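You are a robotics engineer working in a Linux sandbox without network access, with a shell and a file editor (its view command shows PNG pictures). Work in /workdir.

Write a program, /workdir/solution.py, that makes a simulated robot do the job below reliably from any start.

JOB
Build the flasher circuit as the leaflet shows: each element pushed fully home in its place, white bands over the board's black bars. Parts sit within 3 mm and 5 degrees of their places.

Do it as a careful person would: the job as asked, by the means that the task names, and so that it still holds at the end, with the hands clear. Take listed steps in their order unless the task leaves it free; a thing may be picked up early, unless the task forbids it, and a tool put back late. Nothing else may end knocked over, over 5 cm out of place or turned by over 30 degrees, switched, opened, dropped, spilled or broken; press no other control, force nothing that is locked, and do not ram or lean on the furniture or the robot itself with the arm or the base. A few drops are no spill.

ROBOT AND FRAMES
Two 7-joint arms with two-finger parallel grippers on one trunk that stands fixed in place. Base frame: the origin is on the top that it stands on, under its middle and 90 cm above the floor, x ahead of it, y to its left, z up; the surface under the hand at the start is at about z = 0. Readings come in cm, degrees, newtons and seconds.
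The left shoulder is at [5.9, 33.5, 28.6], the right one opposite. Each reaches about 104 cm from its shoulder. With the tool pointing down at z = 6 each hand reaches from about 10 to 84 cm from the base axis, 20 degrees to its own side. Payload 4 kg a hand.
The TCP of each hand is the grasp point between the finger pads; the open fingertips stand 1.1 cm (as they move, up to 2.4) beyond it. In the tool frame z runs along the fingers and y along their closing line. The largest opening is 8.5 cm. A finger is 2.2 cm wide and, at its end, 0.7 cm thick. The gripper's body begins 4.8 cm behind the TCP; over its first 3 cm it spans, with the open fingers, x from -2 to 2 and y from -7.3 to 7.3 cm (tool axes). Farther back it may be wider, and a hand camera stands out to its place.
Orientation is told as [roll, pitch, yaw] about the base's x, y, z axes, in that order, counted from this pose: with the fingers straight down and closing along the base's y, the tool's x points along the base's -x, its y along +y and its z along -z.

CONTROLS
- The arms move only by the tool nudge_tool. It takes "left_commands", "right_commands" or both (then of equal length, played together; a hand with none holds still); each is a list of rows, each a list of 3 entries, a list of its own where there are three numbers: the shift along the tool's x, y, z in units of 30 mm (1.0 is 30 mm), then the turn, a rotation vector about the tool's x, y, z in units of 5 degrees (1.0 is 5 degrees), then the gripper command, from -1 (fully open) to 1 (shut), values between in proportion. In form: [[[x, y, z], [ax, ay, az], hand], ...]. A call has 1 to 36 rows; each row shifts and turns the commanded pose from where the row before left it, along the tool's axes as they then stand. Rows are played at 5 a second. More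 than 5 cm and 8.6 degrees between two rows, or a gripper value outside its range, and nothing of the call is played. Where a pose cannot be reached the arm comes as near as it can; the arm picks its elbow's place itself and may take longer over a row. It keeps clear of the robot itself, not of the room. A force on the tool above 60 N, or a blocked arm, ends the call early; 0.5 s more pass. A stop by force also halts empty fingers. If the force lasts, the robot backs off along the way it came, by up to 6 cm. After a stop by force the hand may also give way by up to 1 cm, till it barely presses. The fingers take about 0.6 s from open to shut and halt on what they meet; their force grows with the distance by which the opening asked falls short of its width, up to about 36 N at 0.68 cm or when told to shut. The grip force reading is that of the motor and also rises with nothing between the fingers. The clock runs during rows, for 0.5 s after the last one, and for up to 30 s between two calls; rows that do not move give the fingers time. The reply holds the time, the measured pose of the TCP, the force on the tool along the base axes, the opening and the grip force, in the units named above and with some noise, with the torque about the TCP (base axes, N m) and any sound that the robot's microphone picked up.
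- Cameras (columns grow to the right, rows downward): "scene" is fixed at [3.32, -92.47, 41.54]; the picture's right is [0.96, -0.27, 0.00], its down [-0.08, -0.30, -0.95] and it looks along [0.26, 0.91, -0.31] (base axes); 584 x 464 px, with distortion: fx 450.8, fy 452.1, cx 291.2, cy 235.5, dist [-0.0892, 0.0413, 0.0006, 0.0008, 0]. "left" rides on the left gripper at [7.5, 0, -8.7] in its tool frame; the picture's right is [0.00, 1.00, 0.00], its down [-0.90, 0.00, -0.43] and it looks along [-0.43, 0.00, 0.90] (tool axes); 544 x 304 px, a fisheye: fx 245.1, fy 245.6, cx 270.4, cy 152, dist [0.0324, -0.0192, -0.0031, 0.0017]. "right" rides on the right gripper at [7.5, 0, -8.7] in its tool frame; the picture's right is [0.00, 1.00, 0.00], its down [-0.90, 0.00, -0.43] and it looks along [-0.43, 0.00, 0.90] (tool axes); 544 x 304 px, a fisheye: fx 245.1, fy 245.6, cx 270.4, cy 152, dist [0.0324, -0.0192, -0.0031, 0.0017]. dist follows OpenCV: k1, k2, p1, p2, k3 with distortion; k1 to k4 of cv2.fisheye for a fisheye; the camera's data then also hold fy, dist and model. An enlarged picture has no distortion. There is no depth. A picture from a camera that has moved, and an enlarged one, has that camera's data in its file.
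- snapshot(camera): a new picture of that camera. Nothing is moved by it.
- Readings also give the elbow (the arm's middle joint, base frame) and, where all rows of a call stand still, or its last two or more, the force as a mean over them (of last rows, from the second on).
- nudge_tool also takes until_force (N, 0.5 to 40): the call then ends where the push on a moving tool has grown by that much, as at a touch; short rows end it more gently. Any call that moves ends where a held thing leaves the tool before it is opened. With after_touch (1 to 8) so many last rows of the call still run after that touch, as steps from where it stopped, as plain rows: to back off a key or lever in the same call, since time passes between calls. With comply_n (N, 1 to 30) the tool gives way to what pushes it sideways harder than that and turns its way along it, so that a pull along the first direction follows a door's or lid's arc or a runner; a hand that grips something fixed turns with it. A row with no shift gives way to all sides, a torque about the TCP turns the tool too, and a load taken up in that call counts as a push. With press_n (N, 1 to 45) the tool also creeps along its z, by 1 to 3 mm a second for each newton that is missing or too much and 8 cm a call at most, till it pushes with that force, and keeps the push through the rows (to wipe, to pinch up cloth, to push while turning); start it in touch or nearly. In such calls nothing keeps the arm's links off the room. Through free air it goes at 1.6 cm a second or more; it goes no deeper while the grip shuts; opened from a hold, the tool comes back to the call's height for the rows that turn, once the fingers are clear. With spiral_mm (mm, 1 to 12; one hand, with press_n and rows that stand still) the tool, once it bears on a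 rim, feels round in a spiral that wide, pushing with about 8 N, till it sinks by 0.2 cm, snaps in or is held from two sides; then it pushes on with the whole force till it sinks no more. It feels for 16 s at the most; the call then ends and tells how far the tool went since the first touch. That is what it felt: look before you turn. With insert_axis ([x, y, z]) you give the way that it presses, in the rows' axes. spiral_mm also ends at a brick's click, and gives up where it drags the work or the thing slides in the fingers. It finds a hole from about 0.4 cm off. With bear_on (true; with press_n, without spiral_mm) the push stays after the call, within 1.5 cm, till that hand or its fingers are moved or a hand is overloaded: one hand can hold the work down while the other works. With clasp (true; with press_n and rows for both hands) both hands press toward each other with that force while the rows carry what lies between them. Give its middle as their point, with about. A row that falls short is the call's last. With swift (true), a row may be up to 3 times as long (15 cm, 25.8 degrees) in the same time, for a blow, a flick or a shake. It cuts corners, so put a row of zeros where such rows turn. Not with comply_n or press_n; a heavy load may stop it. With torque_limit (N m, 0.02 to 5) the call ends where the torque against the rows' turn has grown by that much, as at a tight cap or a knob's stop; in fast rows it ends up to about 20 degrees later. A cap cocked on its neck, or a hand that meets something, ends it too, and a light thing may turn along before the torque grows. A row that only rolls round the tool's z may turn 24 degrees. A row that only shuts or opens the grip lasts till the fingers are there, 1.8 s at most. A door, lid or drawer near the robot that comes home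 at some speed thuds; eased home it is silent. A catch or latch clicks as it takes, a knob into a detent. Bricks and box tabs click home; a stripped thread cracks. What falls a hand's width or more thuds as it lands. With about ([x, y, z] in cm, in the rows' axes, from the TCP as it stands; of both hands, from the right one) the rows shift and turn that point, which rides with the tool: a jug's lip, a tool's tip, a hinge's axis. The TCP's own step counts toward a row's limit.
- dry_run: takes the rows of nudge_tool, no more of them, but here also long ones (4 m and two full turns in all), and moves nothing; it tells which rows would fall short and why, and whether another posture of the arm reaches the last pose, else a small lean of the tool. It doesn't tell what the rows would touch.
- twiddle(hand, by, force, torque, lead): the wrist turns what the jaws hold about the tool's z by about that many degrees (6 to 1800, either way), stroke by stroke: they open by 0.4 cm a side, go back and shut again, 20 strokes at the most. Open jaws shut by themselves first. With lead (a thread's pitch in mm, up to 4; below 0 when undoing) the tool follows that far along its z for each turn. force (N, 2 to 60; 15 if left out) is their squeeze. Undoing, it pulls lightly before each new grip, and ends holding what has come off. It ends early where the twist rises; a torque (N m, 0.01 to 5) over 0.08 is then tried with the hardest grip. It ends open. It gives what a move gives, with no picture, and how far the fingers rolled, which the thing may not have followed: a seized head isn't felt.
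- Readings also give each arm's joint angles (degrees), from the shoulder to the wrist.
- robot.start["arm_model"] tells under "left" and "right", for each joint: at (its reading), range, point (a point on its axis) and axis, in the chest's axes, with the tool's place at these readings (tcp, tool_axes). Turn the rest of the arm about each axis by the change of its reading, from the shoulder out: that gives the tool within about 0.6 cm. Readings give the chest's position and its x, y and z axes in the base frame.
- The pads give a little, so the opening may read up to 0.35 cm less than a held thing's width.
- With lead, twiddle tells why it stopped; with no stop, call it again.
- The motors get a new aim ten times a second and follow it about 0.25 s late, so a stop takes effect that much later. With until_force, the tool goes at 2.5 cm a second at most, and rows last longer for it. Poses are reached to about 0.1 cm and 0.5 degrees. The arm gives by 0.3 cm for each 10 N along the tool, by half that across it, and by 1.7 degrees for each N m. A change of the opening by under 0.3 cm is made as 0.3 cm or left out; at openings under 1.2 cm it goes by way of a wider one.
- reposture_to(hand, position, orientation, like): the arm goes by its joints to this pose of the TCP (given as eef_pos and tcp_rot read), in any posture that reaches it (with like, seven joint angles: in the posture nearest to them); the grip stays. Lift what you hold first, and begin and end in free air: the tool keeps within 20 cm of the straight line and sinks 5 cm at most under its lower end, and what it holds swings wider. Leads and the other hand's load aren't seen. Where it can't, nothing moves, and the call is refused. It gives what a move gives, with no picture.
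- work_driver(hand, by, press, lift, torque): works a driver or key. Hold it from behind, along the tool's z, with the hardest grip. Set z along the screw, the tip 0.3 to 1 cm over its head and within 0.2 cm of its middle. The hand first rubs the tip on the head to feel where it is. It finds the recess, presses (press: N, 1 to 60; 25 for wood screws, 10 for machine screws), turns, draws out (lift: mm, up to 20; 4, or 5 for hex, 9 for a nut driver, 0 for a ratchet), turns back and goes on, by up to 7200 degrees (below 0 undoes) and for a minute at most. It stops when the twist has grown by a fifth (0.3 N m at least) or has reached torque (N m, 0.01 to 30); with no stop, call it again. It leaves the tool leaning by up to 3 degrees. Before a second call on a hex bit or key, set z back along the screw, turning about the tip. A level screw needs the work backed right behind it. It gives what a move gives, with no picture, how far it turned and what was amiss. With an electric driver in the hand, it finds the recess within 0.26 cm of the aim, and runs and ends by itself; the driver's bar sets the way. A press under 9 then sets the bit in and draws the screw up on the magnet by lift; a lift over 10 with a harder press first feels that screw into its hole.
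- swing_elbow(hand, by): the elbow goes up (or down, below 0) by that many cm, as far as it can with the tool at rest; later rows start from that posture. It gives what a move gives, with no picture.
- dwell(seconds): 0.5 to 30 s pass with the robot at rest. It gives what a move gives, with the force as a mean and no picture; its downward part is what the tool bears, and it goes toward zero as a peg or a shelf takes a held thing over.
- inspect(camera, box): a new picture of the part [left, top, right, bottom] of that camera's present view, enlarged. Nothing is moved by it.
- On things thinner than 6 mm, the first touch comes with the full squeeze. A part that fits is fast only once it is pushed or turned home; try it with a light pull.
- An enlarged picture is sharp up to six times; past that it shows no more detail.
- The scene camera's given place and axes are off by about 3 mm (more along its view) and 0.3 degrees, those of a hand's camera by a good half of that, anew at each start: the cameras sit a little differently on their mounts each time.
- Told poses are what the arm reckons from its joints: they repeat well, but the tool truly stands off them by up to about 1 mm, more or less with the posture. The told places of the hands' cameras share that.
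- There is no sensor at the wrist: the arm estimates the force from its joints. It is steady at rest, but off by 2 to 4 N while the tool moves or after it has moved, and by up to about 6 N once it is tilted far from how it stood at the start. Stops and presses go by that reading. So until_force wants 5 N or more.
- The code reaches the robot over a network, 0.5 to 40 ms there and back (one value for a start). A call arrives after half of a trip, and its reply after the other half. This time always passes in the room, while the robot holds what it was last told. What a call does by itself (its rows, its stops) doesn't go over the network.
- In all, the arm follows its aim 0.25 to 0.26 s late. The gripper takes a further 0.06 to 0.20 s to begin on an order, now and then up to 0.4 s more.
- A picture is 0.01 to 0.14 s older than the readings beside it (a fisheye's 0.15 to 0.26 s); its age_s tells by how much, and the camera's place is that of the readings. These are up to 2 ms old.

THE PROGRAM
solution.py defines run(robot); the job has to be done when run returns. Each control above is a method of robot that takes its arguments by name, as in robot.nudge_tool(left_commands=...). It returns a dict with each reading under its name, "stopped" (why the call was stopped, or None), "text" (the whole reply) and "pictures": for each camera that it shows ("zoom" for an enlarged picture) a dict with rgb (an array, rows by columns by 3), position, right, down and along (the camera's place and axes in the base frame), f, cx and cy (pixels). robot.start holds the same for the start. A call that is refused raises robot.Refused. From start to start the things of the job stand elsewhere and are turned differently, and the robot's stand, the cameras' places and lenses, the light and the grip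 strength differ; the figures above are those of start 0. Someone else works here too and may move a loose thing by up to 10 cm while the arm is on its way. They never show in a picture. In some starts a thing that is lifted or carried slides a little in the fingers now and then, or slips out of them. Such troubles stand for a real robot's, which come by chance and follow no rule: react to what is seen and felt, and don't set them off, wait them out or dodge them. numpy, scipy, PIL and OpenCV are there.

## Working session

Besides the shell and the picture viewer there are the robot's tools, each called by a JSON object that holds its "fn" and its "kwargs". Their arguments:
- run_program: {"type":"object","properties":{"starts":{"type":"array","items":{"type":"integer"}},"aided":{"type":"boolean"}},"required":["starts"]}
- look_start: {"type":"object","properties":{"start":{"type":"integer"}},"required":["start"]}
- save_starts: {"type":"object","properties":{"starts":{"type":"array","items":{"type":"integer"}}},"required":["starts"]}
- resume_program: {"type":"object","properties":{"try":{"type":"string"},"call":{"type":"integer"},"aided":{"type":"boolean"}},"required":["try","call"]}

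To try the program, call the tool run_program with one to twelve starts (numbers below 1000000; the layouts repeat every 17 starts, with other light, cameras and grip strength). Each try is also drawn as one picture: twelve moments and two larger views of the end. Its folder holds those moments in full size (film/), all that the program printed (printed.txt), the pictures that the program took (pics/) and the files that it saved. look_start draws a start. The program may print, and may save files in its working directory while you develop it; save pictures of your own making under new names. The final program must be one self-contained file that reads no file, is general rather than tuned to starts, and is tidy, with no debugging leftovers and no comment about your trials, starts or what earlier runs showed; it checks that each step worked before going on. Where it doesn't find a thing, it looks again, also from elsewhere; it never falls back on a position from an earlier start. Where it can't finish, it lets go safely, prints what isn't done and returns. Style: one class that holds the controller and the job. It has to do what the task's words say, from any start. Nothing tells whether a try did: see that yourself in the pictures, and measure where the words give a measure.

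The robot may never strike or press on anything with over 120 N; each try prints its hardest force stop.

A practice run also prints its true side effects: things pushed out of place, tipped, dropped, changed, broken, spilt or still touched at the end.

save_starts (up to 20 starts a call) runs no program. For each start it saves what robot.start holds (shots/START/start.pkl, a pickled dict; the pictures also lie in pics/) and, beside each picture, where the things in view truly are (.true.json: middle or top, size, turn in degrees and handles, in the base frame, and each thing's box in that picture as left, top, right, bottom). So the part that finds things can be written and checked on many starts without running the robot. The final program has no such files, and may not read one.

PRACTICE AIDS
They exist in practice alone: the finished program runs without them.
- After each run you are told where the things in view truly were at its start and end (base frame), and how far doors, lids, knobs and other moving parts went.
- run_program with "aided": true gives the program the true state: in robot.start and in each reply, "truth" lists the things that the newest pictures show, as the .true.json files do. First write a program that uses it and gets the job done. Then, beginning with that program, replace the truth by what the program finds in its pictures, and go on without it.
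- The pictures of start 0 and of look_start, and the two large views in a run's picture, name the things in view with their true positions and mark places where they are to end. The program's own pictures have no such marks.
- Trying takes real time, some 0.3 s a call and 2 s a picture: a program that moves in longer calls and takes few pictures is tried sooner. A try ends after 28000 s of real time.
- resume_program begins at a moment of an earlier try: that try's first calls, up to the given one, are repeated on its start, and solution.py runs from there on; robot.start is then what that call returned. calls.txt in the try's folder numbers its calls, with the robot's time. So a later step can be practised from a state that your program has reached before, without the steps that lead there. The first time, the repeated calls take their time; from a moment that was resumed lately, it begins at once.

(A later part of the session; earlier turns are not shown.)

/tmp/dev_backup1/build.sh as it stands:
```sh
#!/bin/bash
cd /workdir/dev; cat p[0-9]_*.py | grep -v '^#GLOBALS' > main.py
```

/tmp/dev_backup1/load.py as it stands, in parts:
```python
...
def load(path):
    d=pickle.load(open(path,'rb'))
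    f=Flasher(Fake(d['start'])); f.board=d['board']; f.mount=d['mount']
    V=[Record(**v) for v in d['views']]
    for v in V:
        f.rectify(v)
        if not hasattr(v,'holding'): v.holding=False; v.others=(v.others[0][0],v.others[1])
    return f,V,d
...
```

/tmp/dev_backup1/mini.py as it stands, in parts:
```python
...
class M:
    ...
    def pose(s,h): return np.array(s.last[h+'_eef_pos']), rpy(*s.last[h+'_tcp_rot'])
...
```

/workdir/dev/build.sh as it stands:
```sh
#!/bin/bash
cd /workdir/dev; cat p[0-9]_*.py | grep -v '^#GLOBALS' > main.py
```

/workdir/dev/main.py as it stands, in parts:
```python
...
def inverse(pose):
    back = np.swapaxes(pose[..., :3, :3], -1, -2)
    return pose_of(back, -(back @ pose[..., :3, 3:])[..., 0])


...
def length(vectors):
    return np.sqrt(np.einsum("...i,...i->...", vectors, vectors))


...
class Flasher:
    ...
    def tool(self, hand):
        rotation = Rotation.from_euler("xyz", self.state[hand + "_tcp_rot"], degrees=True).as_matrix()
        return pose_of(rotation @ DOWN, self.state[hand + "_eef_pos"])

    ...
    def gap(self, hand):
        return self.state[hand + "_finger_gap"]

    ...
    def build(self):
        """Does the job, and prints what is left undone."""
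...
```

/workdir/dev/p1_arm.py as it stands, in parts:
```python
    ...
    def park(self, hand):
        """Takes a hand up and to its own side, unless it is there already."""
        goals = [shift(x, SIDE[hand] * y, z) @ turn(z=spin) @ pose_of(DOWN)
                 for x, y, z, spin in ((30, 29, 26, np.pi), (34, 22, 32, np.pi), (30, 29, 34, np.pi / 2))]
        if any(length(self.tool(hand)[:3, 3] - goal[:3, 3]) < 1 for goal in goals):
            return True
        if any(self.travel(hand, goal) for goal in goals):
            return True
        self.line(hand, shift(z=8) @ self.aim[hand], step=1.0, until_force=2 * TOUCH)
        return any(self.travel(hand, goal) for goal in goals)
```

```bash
                               for part in self.parts if part.pose is not None]''','''[(pose @ shift(z=-0.6), half + (0, 0, 0.9)) for pose, half in self.bodies()]''')
s=s.replace("def clearance(self, hand, angles, arm_only=False, other=None):","def clearance(self, hand, angles, arm_only=False):").replace("self.joints(OTHER[hand]) if other is None else other)","self.joints(OTHER[hand]))")
s=s.replace('"""The room and the elements that are not in a hand, or those of them that come near a point."""','"""The room and the elements that lie in it, or those of them that come near a point."""')
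open('p1_arm.py','w').write(s)
s=open('p2_board.py').read()
s=s.replace("grey, covers = self.grey(view), [self.part_boxes(p.kind, p.pose)[0] for p in self.parts if p.pose is not None]","grey, covers = self.grey(view), self.bodies()")
open('p2_board.py','w').write(s)
E
cat > p6_grasp.py <<'E'

    # ---- picking up ----

    def hold(self, kind, spin):
        """The tool's pose in an element's frame when the fingers hold it from above, ready to plug it in."""
        half = HALF[kind]
        return turn(z=spin) @ shift(z=0.7 - half[2] + 0.15 * half[2] + self.tip(2 * half[1])) @ pose_of(DOWN)

    def raw_grasps(self, part):
        """Ways to set the fingers round an element, whatever stands near it: tool poses, openings and uses.

        An element that is taken by its faces from its top can be plugged in, one that is taken by its ends can
        be passed to the other hand, and any other must first be put down where there is room.
        """
        half, grasps = HALF[part.kind], []
        slews = [(0, 0), (0, 0.25), (0, -0.25), (0, 0.5), (0, -0.5), (0.26, 0), (-0.26, 0), (0.5, 0), (-0.5, 0)]
        margins = [(0.7, 0.7), (0.35, 0.35), (0.18, 0.8), (0.8, 0.18)]
        table = itertools.product(np.radians([0, 15, -15, 30, -30, 45, -45]), slews, (2.3, 1.65, 1.4, 1.1, 0.8),
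                                  (0, 0.5, -0.5, 1.0, -1.0), margins)
        pitch, roll, yaw, depth, offset, near, far = np.array([(a, *b, c, d, *e) for a, b, c, d, e in table]).T
        outline = np.vstack([carry(*[pose, corners_of(size)]) for pose, size in self.part_boxes(part.kind, np.eye(4))])
        pad = np.mgrid[-0.96:0.96:8j, 0:1, -3.5:-0.1:12j].reshape(3, -1).T
        for family, axes in enumerate(CUBE_TURNS):
            if (part.pose[2, :3] @ axes[:, 2]) > -0.3 or axes[:, 1].sum() < 0:
                continue
            extent, closing = np.abs(axes.T) @ half, np.abs(axes[:, 1]).argmax()
            tips = shift(offset, 0, depth - extent[2]) @ turn(y=pitch)
            touching = (np.abs(carry(tips, pad)) <= extent + (0, 1, 0)).all(-1).mean(1) * 8.2
            tips = pose_of(axes) @ tips @ turn(x=roll, z=yaw)
            across = carry(inverse(tips), outline)[..., 1]
            low, high = across.min(1) - near, across.max(1) + far
            width = 2 * extent[1] + PIN_LENGTH * (closing == 2)
            tools = part.pose @ tips @ shift(0, (low + high) / 2, -self.tip(width))
            lean = np.arccos(np.clip(-tools[:, 2, 2], -1, 1))
            square = (roll == 0) & (yaw == 0) & (touching > 1.7)
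            towards_top = (np.swapaxes(axes @ turn(y=pitch)[:, :3, :3], 1, 2) @ UP)[:, 2]
            plug = square & (towards_top < -0.99) & (extent[1] == half[1]) & (closing < 2) & (np.abs(offset) < 0.6)
            plug &= (depth > 1.0) & (depth < 2 * half[2] - 0.45)
            handing = square & (np.abs(towards_top - 0.15) < 0.42) & (extent[1] == half[0]) & (np.abs(offset) < 0.6)
            cost = np.where(plug, 0.0, np.where(handing, 1.0, 4.0)) + 0.6 * np.maximum(3.3 - touching, 0) + lean ** 2
            cost += 1.2 * np.abs(pitch) + 4 * np.abs(roll) + 3 * np.abs(yaw) + 0.7 * np.abs(offset)
            cost += 1.2 * (0.7 - np.minimum(near, far)) + 1.0 * (closing == 2)
            for miss in self.misses:
                apart = length(tools[:, :3, 3] - miss[:3, 3]) / 0.8
                cost += 2.5 * np.exp(-apart ** 2 - (1 - (tools[:, :3, 1] @ miss[:3, 1]) ** 2) / 0.06)
            usable = (touching > 0.9) & (lean < 1.0) & (high - low < 8.0) & ((closing < 2) | (depth > 1.0))
            grasps += [Record(cost=cost[i], tool=tools[i], opening=high[i] - low[i], width=width, family=(family, pitch[i]),
                              use="plug" if plug[i] else "pass" if handing[i] else "move")
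                       for i in np.nonzero(usable)[0]]
        return sorted(grasps, key=lambda grasp: grasp.cost)

    def grasps(self, part):
        """The grasps for which the fingers have room, the best first."""
        boxes = self.obstacles(part.pose[:3, 3], 7.5, part)
        ready, corners = [], np.array(list(itertools.product((-1.1, 1.1), (-0.7, 0.7), (0.0,))))
        for grasp in self.raw_grasps(part):
            while ready and ready[0].cost <= grasp.cost:
                yield ready.pop(0)
            shut = corners + np.sign(corners) * (0, grasp.width / 2, 0) + UP * self.tip(grasp.width)
            if distance_to(boxes, carry(grasp.tool, shut)).min() > 0.0 and carry(grasp.tool, shut)[:, 2].min() > 0.2:
                clear = self.hand_clearance(grasp.tool, grasp.opening, boxes[1:], fingers_only=True)
                if clear > 0.08:
                    grasp.cost += 12 * max(0.45 - clear, 0) ** 1.5
                    bisect.insort(ready, grasp, key=lambda entry: entry.cost)
        yield from ready

    def plan_grasp(self, part):
        """The best grasp that a hand can reach, with the hand and the posture from which it comes down."""
        boxes, plans, tried = self.obstacles(part.pose[:3, 3], 25, part), [], set()
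        for grasp in self.grasps(part):
            if plans and grasp.cost > min(plan.cost for plan in plans) - 0.2:
                break
            for hand, spin in itertools.product(HANDS, (0, np.pi)):
                tool = grasp.tool @ turn(z=spin)
                hover = tool @ shift(z=-HOVER)
                body = carry(tool, self.hand_points(grasp.opening))[self.hand_points(grasp.opening)[:, 2] < -2.0]
                if (hand, spin, grasp.family) in tried or distance_to(boxes, body).min() < 0.5:
                    continue
                tried.add((hand, spin, grasp.family))
                postures = self.postures(hand, hover, between(hover, tool, 2.0), count=12)
                if len(postures):
                    cost = grasp.cost + 0.4 * self.strain(hand, postures[:1])[0]
                    plans.append(Record(hand=hand, tool=tool, hover=hover, postures=postures, cost=cost,
                                        opening=grasp.opening, width=grasp.width, use=grasp.use))
        return min(plans, key=lambda plan: plan.cost, default=None)

    def approach(self, plan, point):
        """Brings a hand over an element by way of a look from the side, and gives the pictures."""
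        hand, views = plan.hand, []
        self.park(OTHER[hand])
        self.set_gap(hand, plan.opening)
        asides = [plan.hover @ shift(*offset) for offset in ((-3, 9, 0), (-3, -9, 0), (-8, 0, -1), (2, 8, -4), (2, -8, -4))]
        for aside in sorted(asides, key=lambda aside: length(aside[:2, 3] - self.spot(0, 0)[:2])):
            way = np.vstack([between(aside, plan.hover), between(plan.hover, plan.tool, 2.0)])
            if self.travel(hand, aside, way):
                views.append(self.picture(hand, point, 5.5))
                break
        there = self.line(hand, plan.hover, rest=2) if views else self.travel(hand, plan.hover, postures=plan.postures)
        return views + [self.picture(hand, point, 5.5)] if there else []

    def refresh(self, part, views):
        """Brings what is known of a loose element up to date. Tells whether it is still the same one."""
        seen = self.identify(part.kind, views, part.pose[:3, 3], part)
        if seen is None or seen.merit < 0.58:
            self.search(part.pose[:3, 3])
            return False
        same = seen.kind == part.kind
        if seen.top_sure < 0.15 < part.top_sure and same:
            twins = seen.pose @ self.twins(part.kind)
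            seen.pose = twins[angle_of(inverse(part.pose) @ twins).argmin()]
        vars(part).update(vars(seen))
        return same

    def pick(self, part):
        """Looks closely at a loose element and lifts it. Gives the plan that it was taken by, or None."""
        plan = self.plan_grasp(part)
        if plan is None and self.refresh(part, self.look_round(part.pose[:3, 3], 21.0, 6.0)):
            plan = self.plan_grasp(part)
        for _ in range(3):
            if plan is None:
                return None
            views = self.approach(plan, part.pose[:3, 3])
            if not views:
                self.misses.append(plan.tool)
                return None
            if not self.refresh(part, views):
                return None
            before, plan = plan, self.plan_grasp(part)
            if plan is not None and plan.hand == before.hand:
                change = inverse(before.hover) @ plan.hover
                way = np.vstack([between(before.hover, plan.hover), between(plan.hover, plan.tool, 2.0)])
                if length(change[:3, 3]) < 4 and angle_of(change) < 0.6:
                    if self.can_go_on(plan.hand, self.joints(plan.hand), way)[0]:
                        return plan if self.grab(part, plan) else None
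        return None

    def grab(self, part, plan):
        """Goes down round an element, shuts the fingers and lifts it. Tells whether it came along."""
        hand = plan.hand
        self.set_gap(hand, plan.opening)
        self.play(hand, [plan.hover, plan.tool @ shift(z=-4)], rest=1)
        self.settle(hand, plan.tool @ shift(z=-4), within=0.08, rounds=1)
        if self.line(hand, self.aim[hand] @ shift(z=4), step=0.5, until_force=TOUCH):
            self.set_gap(hand, 0)
            self.take_on(hand, part, part.pose, plan.width)
            if self.holding(hand):
                self.line(hand, shift(z=3) @ self.aim[hand], step=0.6, until_force=30)
                self.line(hand, shift(z=HOVER) @ plan.tool, step=2.0)
                return self.holding(hand)
            self.held[hand] = None
            self.parts.append(part)
            self.set_gap(hand, max(plan.opening, self.gap(hand) + 0.5))
        self.misses.append(plan.tool)
        self.line(hand, plan.hover, step=2.0)
        return False

    def take_on(self, hand, part, pose, width):
        """Notes that a hand has shut on an element, which the pads have squared up and centred."""
        in_hand, closing = inverse(self.tool(hand)) @ pose, np.array([0.0, 1.0, 0.0])
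        axis = in_hand[:3, np.abs(in_hand[1, :3]).argmax()]
        part.in_hand, part.width = aligned(in_hand, axis * np.sign(axis[1]), closing), width
        part.in_hand[1, 3] = PIN_LENGTH / 2 * part.in_hand[1, 2]
        self.held[hand] = part
        self.parts = [other for other in self.parts if other is not part]

    def gauge(self, hand, views):
        """Finds from pictures how an element sits in the fingers. Tells whether it could."""
        part, tool = self.held[hand], self.tool(hand)
        pose, covers = tool @ part.in_hand, [(tool @ box, half) for box, half in self.hand_boxes(self.gap(hand))[:8]]
        patches = self.patches(views, part.kind, pose[:3, 3], covers, detail=32.0)
        if not patches:
            return False
        fine = (0.15, 0.04, 0.15, 0.003, 0.015, 0.003)
        found, part.merit = self.polish(patches, part.kind, pose, fine, tool)
        rough, _ = best_of(self.polish(patches, part.kind, tool @ turn(y=tilt) @ inverse(tool) @ pose,
                                       (0.5, 0.04, 0.5, 0.003, 0.15, 0.003), tool) for tilt in (0, 0.3, -0.3))
        rough, merit = self.polish(patches, part.kind, rough, (0.1, 0.04, 0.1, 0.003, 0.03, 0.003), tool)
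        if merit > part.merit + 0.04:
            found, part.merit = rough, merit
        if part.merit > 0.3:
            part.in_hand = inverse(tool) @ self.orient(patches, part, found, covers)
        return part.merit > 0.3

    # ---- putting down ----

    def free_spots(self, near):
        """Points of the table with room all round them, the nearest and roomiest first."""
        points = carry(self.board, np.mgrid[-24:25:2.0, -36:46:2.0, 1 - BOARD[2]:2 - BOARD[2]].reshape(3, -1).T)
        points = points[(points[:, 0] > 14) & (points[:, 0] < 60)]
        room = distance_to(self.obstacles()[1:], points)
        cost = 0.03 * length(points - near) + np.maximum(6.5 - room, 0) + 0.2 * np.maximum(
            13 - distance_to(self.tall_things(), points + 8 * UP), 0)
        spots = []
        for point in points[np.argsort(cost)]:
            if all(length(point - spot) > 7 for spot in spots) and len(spots) < 8:
                spots.append(point)
        return spots

    def put_down(self, hand):
        """Lays what a hand holds on a free part of the table, as level as the hand can bring it."""
        part, options = self.held[hand], []
        level = [np.array([0, side, 0]) for side in (-1, 1)]
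        if part.kind == "transistor":
            level += [np.array([side, 0, 0]) for side in (-1, 1)] + [UP]
        upright = aligned(self.aim[hand], self.aim[hand][:3, 2], -UP)
        for axis in level:
            rising = (upright @ part.in_hand)[:3, :3] @ axis
            lean = np.arccos(np.clip(rising[2], -1, 1))
            tilt = unit(np.cross(rising, UP)) * (lean if lean < 0.9 else 0.7)
            options.append((turn(*tilt) @ pose_of(upright[:3, :3]), 0.3 * axis[2] - lean))
        attitude = best_of(options)[0]
        points = np.vstack([carry(pose, corners_of(half)) for pose, half in self.part_boxes(part.kind, part.in_hand)])
        lowest = carry(attitude, np.vstack([points, self.hand_points(self.gap(hand))]))[:, 2].min()
        for spot in self.free_spots(self.aim[hand][:3, 3]):
            for spin in (0, 0.8, -0.8, 1.6, -1.6, np.pi):
                goal = shift(spot[0], spot[1], -lowest) @ turn(z=spin) @ attitude
                above = shift(z=6.5) @ goal
                if self.hand_clearance(goal, part.width + 1.4, self.obstacles(spot, 25)[1:]) < 1.0:
                    continue
                if self.travel(hand, above, between(above, goal, 2.0)):
                    self.line(hand, shift(z=2.5) @ goal)
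                    self.line(hand, shift(z=-0.1) @ goal, step=0.3, until_force=6)
                    return self.let_go(hand)
                if self.gap(hand) < 0.8:
                    return self.let_go(hand)
        return False

    def let_go(self, hand):
        """Opens a hand, draws it back and looks for the element that was in it."""
        point = (self.tool(hand) @ self.held[hand].in_hand)[:3, 3]
        self.held[hand] = None
        self.set_gap(hand, min(8.5, max(self.gap(hand) + 1.4, 3.0)))
        if point[2] < 7:
            self.line(hand, self.aim[hand] @ shift(z=-HOVER), step=2.0)
        self.search(point)
        return True

    def get_rid(self, hand):
        """Frees a hand, whether the element is still in it or has slipped out."""
        if self.held[hand] is not None:
            self.let_go(hand) if self.gap(hand) < 0.8 else self.put_down(hand)

    # ---- passing from hand to hand ----

    def offers(self, giver):
        """Tool poses that hold an element's top out to the other hand, with each hand leaning to its own side."""
        in_hand = self.held[giver].in_hand
        across, down = unit(in_hand[2, :3] + UP), unit(in_hand[2, :3] - UP)
        own = np.column_stack([np.cross(across, down), across, down])
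        goal = np.array([[SIDE[giver], 0, 0], [0, -SIDE[giver], 0], [0, 0, -1.0]])
        for x, z, spin in ((32, 13, 0), (36, 17, 0), (34, 20, 0.35), (34, 20, -0.35), (40, 24, 0)):
            yield shift(x, 0, z) @ turn(z=spin) @ pose_of(goal @ own.T) @ inverse(in_hand)

    def receptions(self, giver):
        """The tool poses in which the other hand can take the element without touching the hand that has it."""
        part, tool = self.held[giver], self.tool(giver)
        boxes = [(tool @ pose, half) for pose, half in self.hand_boxes(self.gap(giver))]
        spins = np.arange(0, 4, 1 if part.kind == "transistor" else 2) * np.pi / 2
        goals = [tool @ part.in_hand @ self.hold(part.kind, spin) for spin in spins]
        return [goal for goal in goals if self.hand_clearance(goal, 2 * HALF[part.kind][1] + 1.6, boxes) > 0.25]

    def meet(self, giver):
        """Brings both hands to the middle, the empty one a little way off the element's top."""
        taker = OTHER[giver]
        self.set_gap(taker, 2 * HALF[self.held[giver].kind][1] + 1.6)
        for offer in self.offers(giver):
            self.park(taker)
            if self.travel(giver, offer, between(offer, offer @ shift(z=-HOVER), 2.0)):
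                options = []
                for goal in self.receptions(giver):
                    hover = goal @ shift(z=-HOVER)
                    postures = self.postures(taker, hover, between(hover, goal, 2.0))
                    if len(postures):
                        options.append((self.strain(taker, postures[:1])[0], hover, goal, postures))
                for _, hover, goal, postures in sorted(options, key=lambda option: option[0]):
                    if self.travel(taker, hover, between(hover, goal, 2.0), postures):
                        return self.holding(giver)
            if not self.holding(giver):
                break
        return False

    def hand_over(self, giver):
        """Passes an element to the other hand, which takes it by its faces. Tells whether that hand has it."""
        part, taker = self.held[giver], OTHER[giver]
        for _ in range(3):
            if not self.meet(giver):
                return False
            point = (self.tool(giver) @ part.in_hand)[:3, 3]
            if not self.gauge(giver, [self.picture(hand, point, 4.2) for hand in HANDS]):
                return False
            goals = [goal for goal in self.receptions(giver) if angle_of(inverse(self.aim[taker]) @ goal) < 0.5]
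            if goals and self.holding(giver):
                break
        else:
            return False
        goal = goals[0]
        self.play(taker, [goal @ shift(z=-HOVER), goal @ shift(z=-3)], rest=1)
        self.settle(taker, goal @ shift(z=-3), within=0.08, rounds=1)
        if self.line(taker, self.aim[taker] @ shift(z=3), step=0.5, until_force=TOUCH) and self.holding(giver):
            pose, width = self.tool(giver) @ part.in_hand, 2 * HALF[part.kind][1]
            self.set_gap(taker, 0)
            if -0.55 < self.gap(taker) - width < 0.3:
                self.held[giver] = None
                self.set_gap(giver, part.width + 1.6)
                self.take_on(taker, part, pose, width)
                self.line(giver, self.aim[giver] @ shift(z=-HOVER), step=2.0)
                self.park(giver)
                return True
            self.set_gap(taker, max(width, self.gap(taker)) + 1.6)
        self.line(taker, goal @ shift(z=-HOVER), step=2.0)
        return False
E
cat > p7_job.py <<'E'

    # ---- plugging in ----

    def seats(self, place):
        """The poses in which an element may sit home in a place."""
        seat = self.board @ place.frame @ shift(z=HALF[place.kind][2] + SOCKET_RIM)
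        return [seat] if place.kind in KEYED else [seat, seat @ turn(z=np.pi)]

    def hover_over(self, hand, place, back):
        """Carries an element to above its place, drawn back so that the camera sees the sockets."""
        part, options = self.held[hand], []
        for seat in self.seats(place):
            goal = seat @ inverse(part.in_hand)
            hover = shift(z=6.2) @ goal @ shift(*back)
            way = np.vstack([between(hover, shift(z=5.5) @ goal), between(shift(z=5.5) @ goal, goal, 2.0)])
            boxes = self.obstacles(seat[:3, 3], 25)
            if self.hand_clearance(shift(z=0.3) @ goal, part.width + 0.4, boxes) > 0:
                postures = self.postures(hand, hover, way)
                if len(postures):
                    options.append((self.strain(hand, postures[:1])[0], hover, way, postures))
        options.sort(key=lambda option: option[0])
        return any(self.holding(hand) and self.travel(hand, *option[1:]) for option in options)

    def socket_error(self, view, place):
        """How far from where they are expected a picture shows the marks at a place; None if it shows none."""
        marks = self.marks()
        marks, pixels = self.centre_marks(view, self.board, marks[length(marks - place.frame[:3, 3]) < 7])
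        if not len(marks):
            return None
        errors = self.ground(view, pixels, BOARD[2]) - carry(self.board, marks)
        weights = 1 / (1 + length(marks - place.frame[:3, 3]) ** 2 / 4)
        weights /= 1 + (length(errors - errors[weights.argmax()]) / 0.1) ** 2
        return weights @ errors / weights.sum()

    def line_up(self, hand, place, backs):
        """Measures the element in the fingers and the sockets under it. Gives the tool's pose for it to be home."""
        part, goal = self.held[hand], None
        for back in backs:
            if not self.hover_over(hand, place, back):
                return None
            pose = self.tool(hand) @ part.in_hand
            view = self.picture(hand, (pose[:3, 3] + self.seats(place)[0][:3, 3]) / 2, 5.0)
            if not self.gauge(hand, [view]):
                continue
            error = self.socket_error(view, place)
            goals = [shift(*(np.zeros(3) if error is None else error)) @ seat @ inverse(part.in_hand)
                     for seat in self.seats(place)]
            goal = next((goal for goal in goals if angle_of(inverse(self.aim[hand]) @ goal) < 0.4), None)
            if goal is not None and error is not None and part.turn_sure > 0.3:
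                break
        return goal

    def plug_in(self, hand, place):
        """Sets the pins into their sockets and pushes. Tells whether the element went in."""
        part = self.held[hand]
        backs = [(-2.0, 0, 0), (-3.0, 2.0, 0), (-3.0, -2.0, 0), (-0.5, 0, 0)]
        for attempt in range(3):
            goal = self.line_up(hand, place, backs[attempt:] + backs[:attempt])
            if goal is None or not self.holding(hand):
                return False
            self.play(hand, [shift(z=5.5) @ goal, shift(z=4.5) @ goal])
            self.line(hand, shift(z=PIN_LENGTH + 0.6) @ goal, step=0.5, until_force=TOUCH, rest=1)
            self.settle(hand, shift(z=PIN_LENGTH + 0.6) @ goal, rounds=2)
            self.line(hand, shift(z=-1.45) @ self.aim[hand], step=0.2, until_force=TOUCH)
            if self.holding(hand) and self.tool(hand)[2, 3] - goal[2, 3] > PIN_LENGTH - 0.45:
                self.play(hand, [], rest=4, press_n=12, spiral_mm=4, insert_axis=(-self.tool(hand)[2, :3]).tolist())
            if not self.holding(hand):
                return False
            if self.tool(hand)[2, 3] - goal[2, 3] < PIN_LENGTH - 0.35:
                snapped = "snap" in self.state["text"]
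                self.line(hand, shift(z=goal[2, 3] - 2.0 - self.aim[hand][2, 3]) @ self.aim[hand], step=0.25,
                          until_force=PUSH)
                part.snapped = snapped or "snap" in self.state["text"]
                return self.leave(hand, place)
            self.line(hand, shift(z=5.5) @ goal, step=1.5)
        return False

    def leave(self, hand, place):
        """Lets go of an element that sits in its sockets and rises clear of it."""
        part, pose = self.held[hand], self.tool(hand) @ self.held[hand].in_hand
        part.pose = min(self.seats(place), key=lambda seat: angle_of(inverse(pose) @ seat))
        self.held[hand], self.aim[hand], part.seated, place.part = None, self.tool(hand), True, part
        self.parts.append(part)
        self.set_gap(hand, part.width + 0.6)
        self.line(hand, shift(z=3.5) @ self.aim[hand], step=1.0)
        self.set_gap(hand, 6.0)
        self.line(hand, shift(z=4.5) @ self.aim[hand], rest=2)
        return True

    def judge(self, place, views):
        """What pictures tell of an element in its place: "home", "high", "turned" or "gone"."""
        part, seat = place.part, place.part.pose
        covers = [box for box in self.obstacles(seat[:3, 3], 15, part)[1:] if distance_to([box], seat[:3, 3]) > 0.3]
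        patches = self.patches(views, part.kind, seat[:3, 3], covers, detail=28.0)
        if not patches:
            return "home" if part.snapped else "high"
        pose, part.merit = self.polish(patches, part.kind, shift(z=0.3) @ seat, (0.04, 0.04, 0.4, 0.01, 0.01, 0.01))
        part.height = pose[2, 3] - seat[2, 3]
        if part.merit < (0.2 if part.kind == "link" else 0.4):
            return "gone"
        if angle_of(inverse(pose) @ self.orient(patches, part, pose, covers)) > 1 and part.kind in KEYED:
            return "turned"
        return "home" if part.height < (0.5 if part.snapped else 0.25) else "high"

    def press_home(self, hand, place):
        """Presses on the top of an element with the shut fingertips."""
        part, options = place.part, []
        top = part.pose @ shift(0.5 * ("lamp" in part.kind), 0, HALF[part.kind][2] + self.tip(0))
        for spin in np.arange(4) * np.pi / 2:
            goal = top @ turn(z=spin) @ pose_of(DOWN)
            postures = self.postures(hand, shift(z=5) @ goal, between(shift(z=5) @ goal, goal, 2.0))
            if len(postures):
                options.append((self.strain(hand, postures[:1])[0], goal, postures))
        for _, goal, postures in sorted(options, key=lambda option: option[0]):
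            if self.travel(hand, shift(z=5) @ goal, postures=postures):
                self.set_gap(hand, 0)
                self.line(hand, shift(z=-2.0) @ goal, step=0.35, until_force=PUSH)
                part.snapped |= "snap" in self.state["text"] or self.tool(hand)[2, 3] < goal[2, 3] + 0.2
                self.line(hand, shift(z=6.0) @ goal, step=1.5)
                self.set_gap(hand, 6.0)
                return self.play(hand, [], rest=1)
        return False

    def secure(self, hand, place):
        """Checks an element in its place, presses it if it stands high and frees the place if it is wrong."""
        part, point = place.part, place.part.pose[:3, 3]
        verdict = self.judge(place, [self.picture(hand, point, 4.5)])
        for _ in range(3):
            if verdict == "high":
                self.park(OTHER[hand])
                self.press_home(hand, place)
            if verdict != "home":
                verdict = self.judge(place, self.look_round(point, 21.0, 5.0))
            if verdict in ("gone", "turned"):
                place.part, part.seated = None, False
                self.search(point, 10.0)
                break
        place.done = verdict == "home"

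    # ---- the job ----

    def loose(self, kind):
        """The loose elements of a kind, those on the board and those that have given no trouble first."""
        def trouble(part):
            on_board = distance_to([self.board_box()], part.pose[None, :3, 3] - 2.5 * UP)[0] < 0
            return sum(length(miss[:2, 3] - part.pose[:2, 3]) < 3 for miss in self.misses) - 9 * on_board - part.merit

        return sorted((part for part in self.parts if part.kind == kind and not part.seated), key=trouble)

    def find(self, kind):
        """A loose element of a kind. If none is known, the table is looked over again."""
        if not self.loose(kind):
            views, height = [], self.random.uniform(36, 44)
            for hand in HANDS:
                self.park(OTHER[hand])
                views += self.scan(hand, height)
            self.recognise(views)
        return next(iter(self.loose(kind)), None)

    def fill(self, place):
        """One go at a place: picks an element, turns it upright if need be and plugs it in."""
        for hand in HANDS:
            self.get_rid(hand)
        for hand in HANDS:
            self.park(hand)
        part = self.find(place.kind)
        plan = None if part is None else self.pick(part)
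        if plan is None or plan.use == "move":
            return
        hand = plan.hand
        if plan.use == "pass":
            if not self.hand_over(hand):
                self.park(OTHER[hand])
                return
            hand = OTHER[hand]
        if self.plug_in(hand, place):
            self.secure(hand, place)

    def build(self):
        """Does the job, and prints what is left undone."""
        if not self.survey():
            print("Not done: the board was not found, so nothing was built.")
            return
        for place in self.places:
            for _ in range(10):
                if place.part is None:
                    self.fill(place)
        for hand in HANDS:
            self.get_rid(hand)
        for hand in HANDS:
            self.park(hand)
        for place in self.places:
            if not place.done:
                print("Not done: the %s at (%.1f, %.1f) on the board." % (place.kind, *place.frame[:2, 3]))
E
sed -i 's/^import itertools$/import bisect\nimport itertools/' p0_head.py
./build.sh; cat > t9.py <<'E'
from viz import *
def one(p):
    cv2.setNumThreads(1)
    f,V,d=scene(p); out=[]; t=time.process_time(); f.read_bars(V[:d['n']])
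    bars=[int(round(np.degrees(np.arctan2(pl.frame[1,0],pl.frame[0,0])))) for pl in f.places if pl.kind in BANDED]
    f.state=dict(f.state)
    for h in HANDS:
        g=shift(30,SIDE[h]*29,26)@turn(z=np.pi)@pose_of(DOWN)
        a,_=f.reach(h,g,np.radians([[20,25,0,95,0,65,0]]),30); f.state[h+'_joint angles']=np.degrees(a[0]); f.state[h+'_finger_gap']=5
    for i,q in enumerate(list(f.parts)):
        W=[v for v in V if 'of' in vars(v) and np.linalg.norm((np.array(d['truth'][v.of]['centre'])-q.pose[:3,3])[:2])<2]
        s=f.identify(q.kind,W,q.pose[:3,3],q)
        if s is not None: vars(q).update(vars(s))
    for i,q in enumerate(f.parts):
        t=time.process_time(); pl=f.plan_grasp(q); t=time.process_time()-t
        b=(inverse(f.board)@q.pose)[:2,3]
        if pl is None: out.append(f"  {q.kind} {b} NONE {t:.1f}s"); continue
        if pl.cost>2.2 or t>1.5: out.append(f"  {q.kind} {b} {pl.use} {pl.hand} cost {pl.cost:.1f} open {pl.opening:.1f} w {pl.width:.1f} lean {np.degrees(np.arccos(-pl.tool[2,2])):.0f} clear {f.hand_clearance(pl.tool,pl.opening,f.obstacles(without=q)[1:]):.2f} {t:.1f}s")
    return '\n'.join([f"{num(p)} {len(f.parts)} bars {bars}"]+out)
if __name__=='__main__':
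    from multiprocessing import Pool
    S=[p for p in SETS if len(sys.argv)<2 or str(num(p)) in sys.argv[1:]]
    for r in Pool(2).map(one,S): print(r)
E
export OMP_NUM_THREADS=1; time python3 t6.py; time python3 t9.py
```

```text
17 cpu 2.6 11.2 med [0.17 0.6  0.87]
20 cpu 2.2 12.4 med [0.13 0.7  0.85]
21 cpu 2.7 9.7 med [0.16 0.45 0.93]
24 cpu 2.3 11.3 med [0.09 0.4  0.9 ]
25 cpu 2.3 10.4 med [0.13 0.46 0.87]
26 cpu 2.3 8.8 med [0.13 0.32 0.91]
  red lamp [56.7, 25.3, 0.9] tilt 90 dp [0.06 0.06 0.85] dyaw 0 dtilt 90 merit 0.96 lvl True top 0.83 turn 0.00 s1
27 cpu 2.2 12.4 med [0.17 1.12 0.83]
28 cpu 2.2 10.2 med [0.1  0.64 0.92]
  transistor [45.5, -17.3, 2.5] tilt 0 dp [ 0.02 -0.05 -0.5 ] dyaw 0 dtilt 0 merit 1.22 lvl True top 0.30 turn 0.49 s1
29 cpu 2.1 10.5 med [0.14 0.56 0.96]
30 cpu 2.5 12.3 med [0.13 0.44 0.9 ]
31 cpu 2.2 10.2 med [0.14 1.01 0.86]
  link [37.7, -3.8, 1.4] tilt 40 dp [ 0.    0.   -0.06] dyaw -1 dtilt -12 merit 0.81 lvl False top 0.17 turn 1.00 s1
32 cpu 2.2 11.4 med [0.14 0.33 0.9 ]
17 16 bars [-90, 90, 180, 180, 0]
  transistor [ 23.92 -26.75] move right cost 4.6 open 5.0 w 3.6 lean 15 clear 1.98 0.2s
  capacitor [-16.9   34.48] NONE 1.4s
  link [-10.74 -27.65] move right cost 4.9 open 5.0 w 3.6 lean 15 clear 0.49 0.4s
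  capacitor [  3.53 -30.03] move right cost 5.5 open 5.4 w 4.0 lean 0 clear 0.36 0.2s
  yellow resistor [ 12.95 -30.56] pass right cost 4.7 open 4.3 w 3.6 lean 15 clear 0.21 0.2s
  link [14.11 -1.99] pass right cost 2.3 open 5.0 w 3.6 lean 0 clear 0.40 0.2s
20 16 bars [-90, 90, 180, 180, 0]
  transistor [-17.16 -21.28] move left cost 4.5 open 5.0 w 3.6 lean 15 clear 1.31 0.3s
  green lamp [  8.57 -30.33] move right cost 5.2 open 5.4 w 4.0 lean 0 clear 0.94 0.2s
  yellow resistor [-15.66 -28.53] move right cost 5.8 open 5.0 w 3.6 lean 30 clear 0.63 0.5s
  yellow resistor [-19.22  34.6 ] move left cost 5.8 open 5.0 w 3.6 lean 30 clear 3.06 0.4s
  link [-6.14 34.83] pass left cost 3.3 open 5.0 w 3.6 lean 30 clear 3.06 0.3s
21 16 bars [-90, 90, 180, 180, 0]
  transistor [-14.01  32.91] move right cost 4.5 open 5.0 w 3.6 lean 15 clear 3.36 0.3s
  diode [-13.21 -23.57] NONE 1.1s
  yellow resistor [ -2.76 -30.1 ] move right cost 5.5 open 5.4 w 4.0 lean 0 clear 0.37 0.2s
24 16 bars [-90, 90, 180, 180, 0]
  transistor [-11.5  34.9] move left cost 4.5 open 5.0 w 3.6 lean 15 clear 3.20 0.3s
  capacitor [-17.1  -26.11] move right cost 6.1 open 5.0 w 3.6 lean 30 clear 1.53 0.5s
25 16 bars [-90, 90, 180, 180, 0]
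  capacitor [13.7  -2.67] move left cost 5.1 open 5.4 w 4.0 lean 0 clear 0.90 0.2s
  fuse [-19.45  22.78] NONE 2.4s
  green lamp [ -0.66 -30.26] move right cost 5.2 open 5.4 w 4.0 lean 0 clear 0.81 0.2s
  link [-13.87  20.8 ] pass left cost 2.3 open 5.0 w 3.6 lean 27 clear 0.59 0.3s
26 16 bars [-90, 90, 180, 180, 0]
  link [-17.97 -21.18] pass right cost 3.2 open 5.0 w 3.6 lean 30 clear 2.42 0.3s
  link [-20.86  31.14] pass right cost 2.3 open 5.0 w 3.6 lean 15 clear 3.20 0.2s
27 16 bars [-90, 90, 180, 180, 0]
28 16 bars [-90, 90, 180, 180, 0]
  blue resistor [  1.51 -32.09] pass right cost 3.1 open 4.3 w 3.6 lean 15 clear 0.39 0.2s
  green lamp [ 24.19 -25.64] pass right cost 2.7 open 4.6 w 3.6 lean 15 clear 0.53 0.3s
  link [ 13.61 -15.12] pass right cost 2.4 open 5.0 w 3.6 lean 0 clear 0.38 0.2s
  link [-26.41  15.06] move right cost 6.1 open 4.8 w 3.4 lean 15 clear 1.53 0.2s
29 16 bars [-90, 90, 180, 180, 0]
  fuse [-20.06  28.24] pass left cost 2.8 open 5.0 w 3.6 lean 30 clear 3.06 0.3s
  capacitor [ 19.   -26.63] move right cost 6.7 open 5.9 w 3.6 lean 0 clear 0.38 0.5s
  yellow resistor [-8.48 31.71] pass left cost 2.6 open 4.6 w 3.6 lean 15 clear 0.45 0.2s
  switch [-2.73 30.22] pass left cost 4.9 open 4.3 w 3.6 lean 15 clear 0.17 0.3s
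30 16 bars [-90, 90, 180, 180, 0]
  transistor [-6.4 33.9] move right cost 4.5 open 5.0 w 3.6 lean 15 clear 2.19 0.3s
  blue resistor [-18.01   2.88] pass right cost 2.9 open 5.0 w 3.6 lean 30 clear 0.65 0.3s
  capacitor [ -6.94 -31.25] pass left cost 3.0 open 5.0 w 3.6 lean 30 clear 0.69 0.3s
  blue resistor [ 17.51 -24.65] pass right cost 4.8 open 4.6 w 3.6 lean 0 clear 0.10 0.2s
  link [  2.77 -30.07] move right cost 6.0 open 5.4 w 3.4 lean 0 clear 0.46 0.2s
  capacitor [-17.28  25.98] move left cost 5.9 open 5.0 w 3.6 lean 30 clear 2.61 0.5s
31 16 bars [-90, 90, 180, 180, 0]
  transistor [-15.12  26.42] move left cost 5.0 open 5.0 w 3.6 lean 30 clear 1.86 0.5s
  fuse [-15.07  13.32] move left cost 5.8 open 5.0 w 3.6 lean 30 clear 1.27 0.5s
  green lamp [ 14.94 -16.3 ] move right cost 5.8 open 5.4 w 4.0 lean 0 clear 0.45 0.2s
  link [  6.06 -30.12] pass left cost 3.0 open 4.3 w 3.6 lean 0 clear 0.31 0.2s
  link [  3.03 -16.7 ] pass left cost 2.9 open 5.0 w 3.6 lean 4 clear 0.26 0.2s
32 16 bars [-90, 90, 180, 180, 0]
  capacitor [15.98 17.45] move right cost 5.6 open 5.4 w 4.0 lean 0 clear 0.36 0.2s
  yellow resistor [-1.21 30.78] move left cost 5.2 open 5.4 w 4.0 lean 0 clear 0.93 0.2s
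real	1m40.366s
user	2m40.035s
sys	0m1.961s

real	0m56.092s
user	1m24.662s
sys	0m2.361s
```

```bash
cd /workdir/dev; sed -i 's/((30, 29, 26, np.pi), (34, 22, 32, np.pi), (30, 29, 34, np.pi \/ 2))/((44, 30, 42, np.pi), (38, 24, 42, np.pi), (36, 29, 36, np.pi \/ 2))/' p1_arm.py; sed -i 's/g=shift(30,SIDE\[h\]\*29,26)/g=shift(44,SIDE[h]*30,42)/; s/if pl.cost>2.2 or t>1.5/if pl.cost>3.2 or t>1.5/; s/b=(inverse(f.board)@q.pose)\[:2,3\]/b=q.pose[:2,3]/' t9.py; ./build.sh; export OMP_NUM_THREADS=1; time python3 t9.py
```

```text
17 16 bars [-90, 90, 180, 180, 0]
  transistor [ 58.53 -33.36] move right cost 4.6 open 5.0 w 3.6 lean 15 clear 1.98 0.2s
  capacitor [ 38.13 -36.56] move right cost 5.5 open 5.4 w 4.0 lean 0 clear 0.36 0.2s
  yellow resistor [ 47.54 -37.13] pass right cost 4.7 open 4.3 w 3.6 lean 15 clear 0.21 0.2s
20 16 bars [-90, 90, 180, 180, 0]
  transistor [ 17.51 -27.72] move left cost 4.5 open 5.0 w 3.6 lean 15 clear 1.31 0.3s
  green lamp [ 43.24 -36.81] move right cost 5.2 open 5.4 w 4.0 lean 0 clear 0.94 0.2s
21 16 bars [-90, 90, 180, 180, 0]
  diode [ 21.56 -30.16] move left cost 5.6 open 5.4 w 4.0 lean 0 clear 0.47 0.2s
  yellow resistor [ 32.03 -36.66] move right cost 5.5 open 5.4 w 4.0 lean 0 clear 0.37 0.2s
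24 16 bars [-90, 90, 180, 180, 0]
25 16 bars [-90, 90, 180, 180, 0]
  capacitor [48.33 10.82] move right cost 5.1 open 5.4 w 4.0 lean 0 clear 0.90 0.2s
  fuse [15.18 36.27] move right cost 6.0 open 5.4 w 4.0 lean 15 clear 1.24 0.4s
  green lamp [ 33.97 -16.77] move left cost 5.1 open 5.4 w 4.0 lean 0 clear 0.81 0.2s
26 16 bars [-90, 90, 180, 180, 0]
  green lamp [ 18.28 -36.93] move left cost 6.0 open 5.4 w 4.0 lean 15 clear 1.36 0.4s
27 16 bars [-90, 90, 180, 180, 0]
28 16 bars [-90, 90, 180, 180, 0]
  link [ 8.35 23.59] move right cost 6.1 open 4.8 w 3.4 lean 15 clear 1.53 0.2s
29 16 bars [-90, 90, 180, 180, 0]
  capacitor [ 53.67 -13.2 ] move right cost 6.7 open 5.9 w 3.6 lean 0 clear 0.38 0.5s
  switch [32.11 43.71] pass left cost 4.9 open 4.3 w 3.6 lean 15 clear 0.17 0.2s
30 16 bars [-90, 90, 180, 180, 0]
  blue resistor [ 47.17 -26.15] pass right cost 4.8 open 4.6 w 3.6 lean 0 clear 0.10 0.2s
  link [ 32.42 -31.54] move left cost 5.9 open 5.4 w 3.4 lean 0 clear 0.46 0.2s
31 16 bars [-90, 90, 180, 180, 0]
  transistor [19.5  39.86] move left cost 5.0 open 5.0 w 3.6 lean 30 clear 1.86 0.4s
  green lamp [49.63 -2.81] move right cost 5.8 open 5.4 w 4.0 lean 0 clear 0.45 0.2s
32 16 bars [-90, 90, 180, 180, 0]
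  capacitor [50.68 10.83] move right cost 5.6 open 5.4 w 4.0 lean 0 clear 0.36 0.2s
  yellow resistor [33.51 24.19] move right cost 5.1 open 5.4 w 4.0 lean 0 clear 0.93 0.2s
real	0m39.819s
user	1m11.862s
sys	0m1.899s
```

```bash
cd /workdir/dev; cat > wrap.py <<'E'


# ---- development wrapper ----
import os, pickle, re, time, traceback
cv2.setNumThreads(1)
np.set_printoptions(precision=2, suppress=True, linewidth=200)
LOG = open('log.txt', 'w', buffering=1)
TRUE = {'plug-in transistor': 'transistor', 'plug-in capacitor': 'capacitor', 'red lamp module': 'red lamp', 'green lamp module': 'green lamp', 'bridging plug': 'link', 'plug-in fuse': 'fuse', 'plug-in diode': 'diode', 'plug-in switch': 'switch'}
def log(*a): print(*a, file=LOG)
class Spy:
    def __init__(s, r): s.r = r; s.start = r.start; s.Refused = r.Refused; s.n = 0; s.truth = r.start.get('truth')
    def __getattr__(s, name):
        f = getattr(s.r, name)
        def call(**kw):
            s.n += 1
            try: r = f(**kw)
            except s.Refused as e:
                log('  #', s.n, name, 'REFUSED', str(e)[:300]); raise
            if r.get('truth'): s.truth = r['truth']
            if name in ('nudge_tool', 'reposture_to'):
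                h = kw.get('hand') or ('left' if 'left_commands' in kw else 'right')
                ex = ' | '.join(l for l in r['text'].split('\n') if not re.match(r'(left_|right_|time|chest|right joints|left joints)', l))
                opt = {k: v for k, v in kw.items() if k not in ('hand', 'position', 'orientation', 'like', 'left_commands', 'right_commands', 'insert_axis')}
                log('  #', s.n, name[:3], h[0], len(kw.get(h + '_commands', [])), opt or '', 't%.1f' % r['time'], r[h + '_eef_pos'], r[h + '_tcp_rot'], 'F', r[h + '_wrist_force'], 'gap', r[h + '_finger_gap'], np.round(r[h + '_joint angles']).astype(int), ex[:330])
            else: log('  #', s.n, name, kw)
            return r
        return call
class Dev(Flasher):
    def say(s, *a): log('@', s.robot.n, 't%.0f' % s.state['time'], *a)
    def picture(s, *a, **k):
        v = super().picture(*a, **k); v.n = s.robot.n; v.truth = s.robot.truth; return v
    def dump(s, tag, views=(), **extra):
        d = {k: v for k, v in vars(s).items() if k not in ('robot', 'outlines', 'state')}
        d['state'] = {k: v for k, v in s.state.items() if k != 'pictures'}
        vs = [{k: ({} if k == 'maps' else x) for k, x in vars(v).items() if k != 'rgb'} for v in views]
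        pickle.dump(dict(self=d, views=vs, **extra), open('%s_%04d.pkl' % (tag, s.robot.n), 'wb'))
    def off(s, kind, pose, views):
        T = [e for v in views for e in (v.truth or []) if TRUE.get(e['name'], e['name']) == kind]
        if not T: return ''
        c = pose[:3, 3] - pose[:3, 2] * (0.5 if 'lamp' in kind else 0.75)
        e = min(T[::-1], key=lambda e: round(float(np.linalg.norm(c - e['centre'])), 0))
        return 'err %s tilt %.0f/%d' % (c - e['centre'], np.degrees(np.arccos(np.clip(pose[2, 2], -1, 1))), e['tilt'])
    def survey(s):
        r = super().survey(); s.say('survey', r, len(s.parts), s.board[:2, 3], s.mount); return r
    def recognise(s, views, near=None, within=99.0):
        s.dump('recognise', views, near=near, within=within); super().recognise(views, near, within)
        s.say('recognise', near, len(s.parts), [(p.kind, p.pose[:3, 3], round(float(p.merit), 2)) for p in s.parts if not p.seated and near is not None and length((p.pose[:3, 3] - near)[:2]) < within])
    def fill(s, place):
        s.dump('fill'); s.say('FILL', [p is place for p in s.places].index(True), place.kind, 'cpu %.0f' % time.process_time()); return super().fill(place)
    def plan_grasp(s, part):
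        p = super().plan_grasp(part)
        s.say('plan', part.pose[:3, 3], p and '%s %s cost %.1f open %.1f lean %.0f' % (p.hand, p.use, p.cost, p.opening, np.degrees(np.arccos(-p.tool[2, 2]))))
        if p is None: s.dump('noplan', part=[q is part for q in s.parts].index(True))
        return p
    def refresh(s, part, views):
        s.dump('refresh', views, part=[q is part for q in s.parts].index(True)); n = s.robot.n; r = super().refresh(part, views)
        s.say('refresh', r, n, part.kind, 'm %.2f top %.2f turn %.2f level %d' % (part.merit, part.top_sure, part.turn_sure, part.level), s.off(part.kind, part.pose, views)); return r
    def grab(s, part, plan):
        r = super().grab(part, plan); s.say('grab', r, s.gap(plan.hand)); return r
    def gauge(s, hand, views):
        s.dump('gauge', views, hand=hand); p = s.held[hand]; b = p.in_hand; r = super().gauge(hand, views); d = inverse(b) @ p.in_hand
        s.say('gauge', r, len(views), 'm %.2f top %.2f turn %.2f' % (p.merit, p.top_sure, p.turn_sure), 'moved', p.in_hand[:3, 3] - b[:3, 3], Rotation.from_matrix(d[:3, :3]).as_rotvec(degrees=True).round(1), s.off(p.kind, s.tool(hand) @ p.in_hand, views)); return r
    def hand_over(s, g):
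        r = super().hand_over(g); s.say('hand_over', r); return r
    def socket_error(s, view, place):
        r = super().socket_error(view, place); s.say('socket', r); return r
    def plug_in(s, hand, place):
        r = super().plug_in(hand, place); s.say('plug_in', r, r and place.part.snapped); return r
    def judge(s, place, views):
        s.dump('judge', views, place=[p is place for p in s.places].index(True)); r = super().judge(place, views); p = place.part
        s.say('judge', r, 'm %.2f h %.2f turn %.2f' % (p.merit, getattr(p, 'height', 9), p.turn_sure), s.off(p.kind, p.pose, views)); return r
    def put_down(s, hand):
        r = super().put_down(hand); s.say('put_down', r); return r
    def let_go(s, hand):
        s.say('let_go', s.gap(hand), s.tool(hand)[:3, 3]); return super().let_go(hand)
    def travel(s, hand, goal, *a, **k):
        r = super().travel(hand, goal, *a, **k)
        if not r: s.say('travel failed', hand, goal[:3, 3])
        return r
def run(robot):
    spy = Spy(robot)
    try:
        if RESUME:
            d = pickle.load(open(RESUME, 'rb')); start = robot.start
            spy.start = pickle.load(open(os.path.dirname(RESUME) + '/start.pkl', 'rb')); spy.n = int(RESUME[-8:-4])
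            f = Dev(spy); vars(f).update(d['self']); f.survey = lambda: True
        else:
            pickle.dump(robot.start, open('start.pkl', 'wb')); f = Dev(spy)
        f.build(); f.say('END cpu %.0f' % time.process_time())
    except Exception:
        log(traceback.format_exc()); print(traceback.format_exc()[-600:])
E
cat > mk.sh <<'E'
#!/bin/bash
cd /workdir/dev; ./build.sh; (echo "import os; os.environ['OMP_NUM_THREADS']=os.environ['OPENBLAS_NUM_THREADS']='1'"; cat main.py wrap.py; echo "RESUME = '$1'") > ../solution.py; python3 -m py_compile ../solution.py
E
chmod +x mk.sh; ./mk.sh
df -h /workdir | tail -1
```

```text
/dev/vda        252G  3.0G   79G   4% /
```

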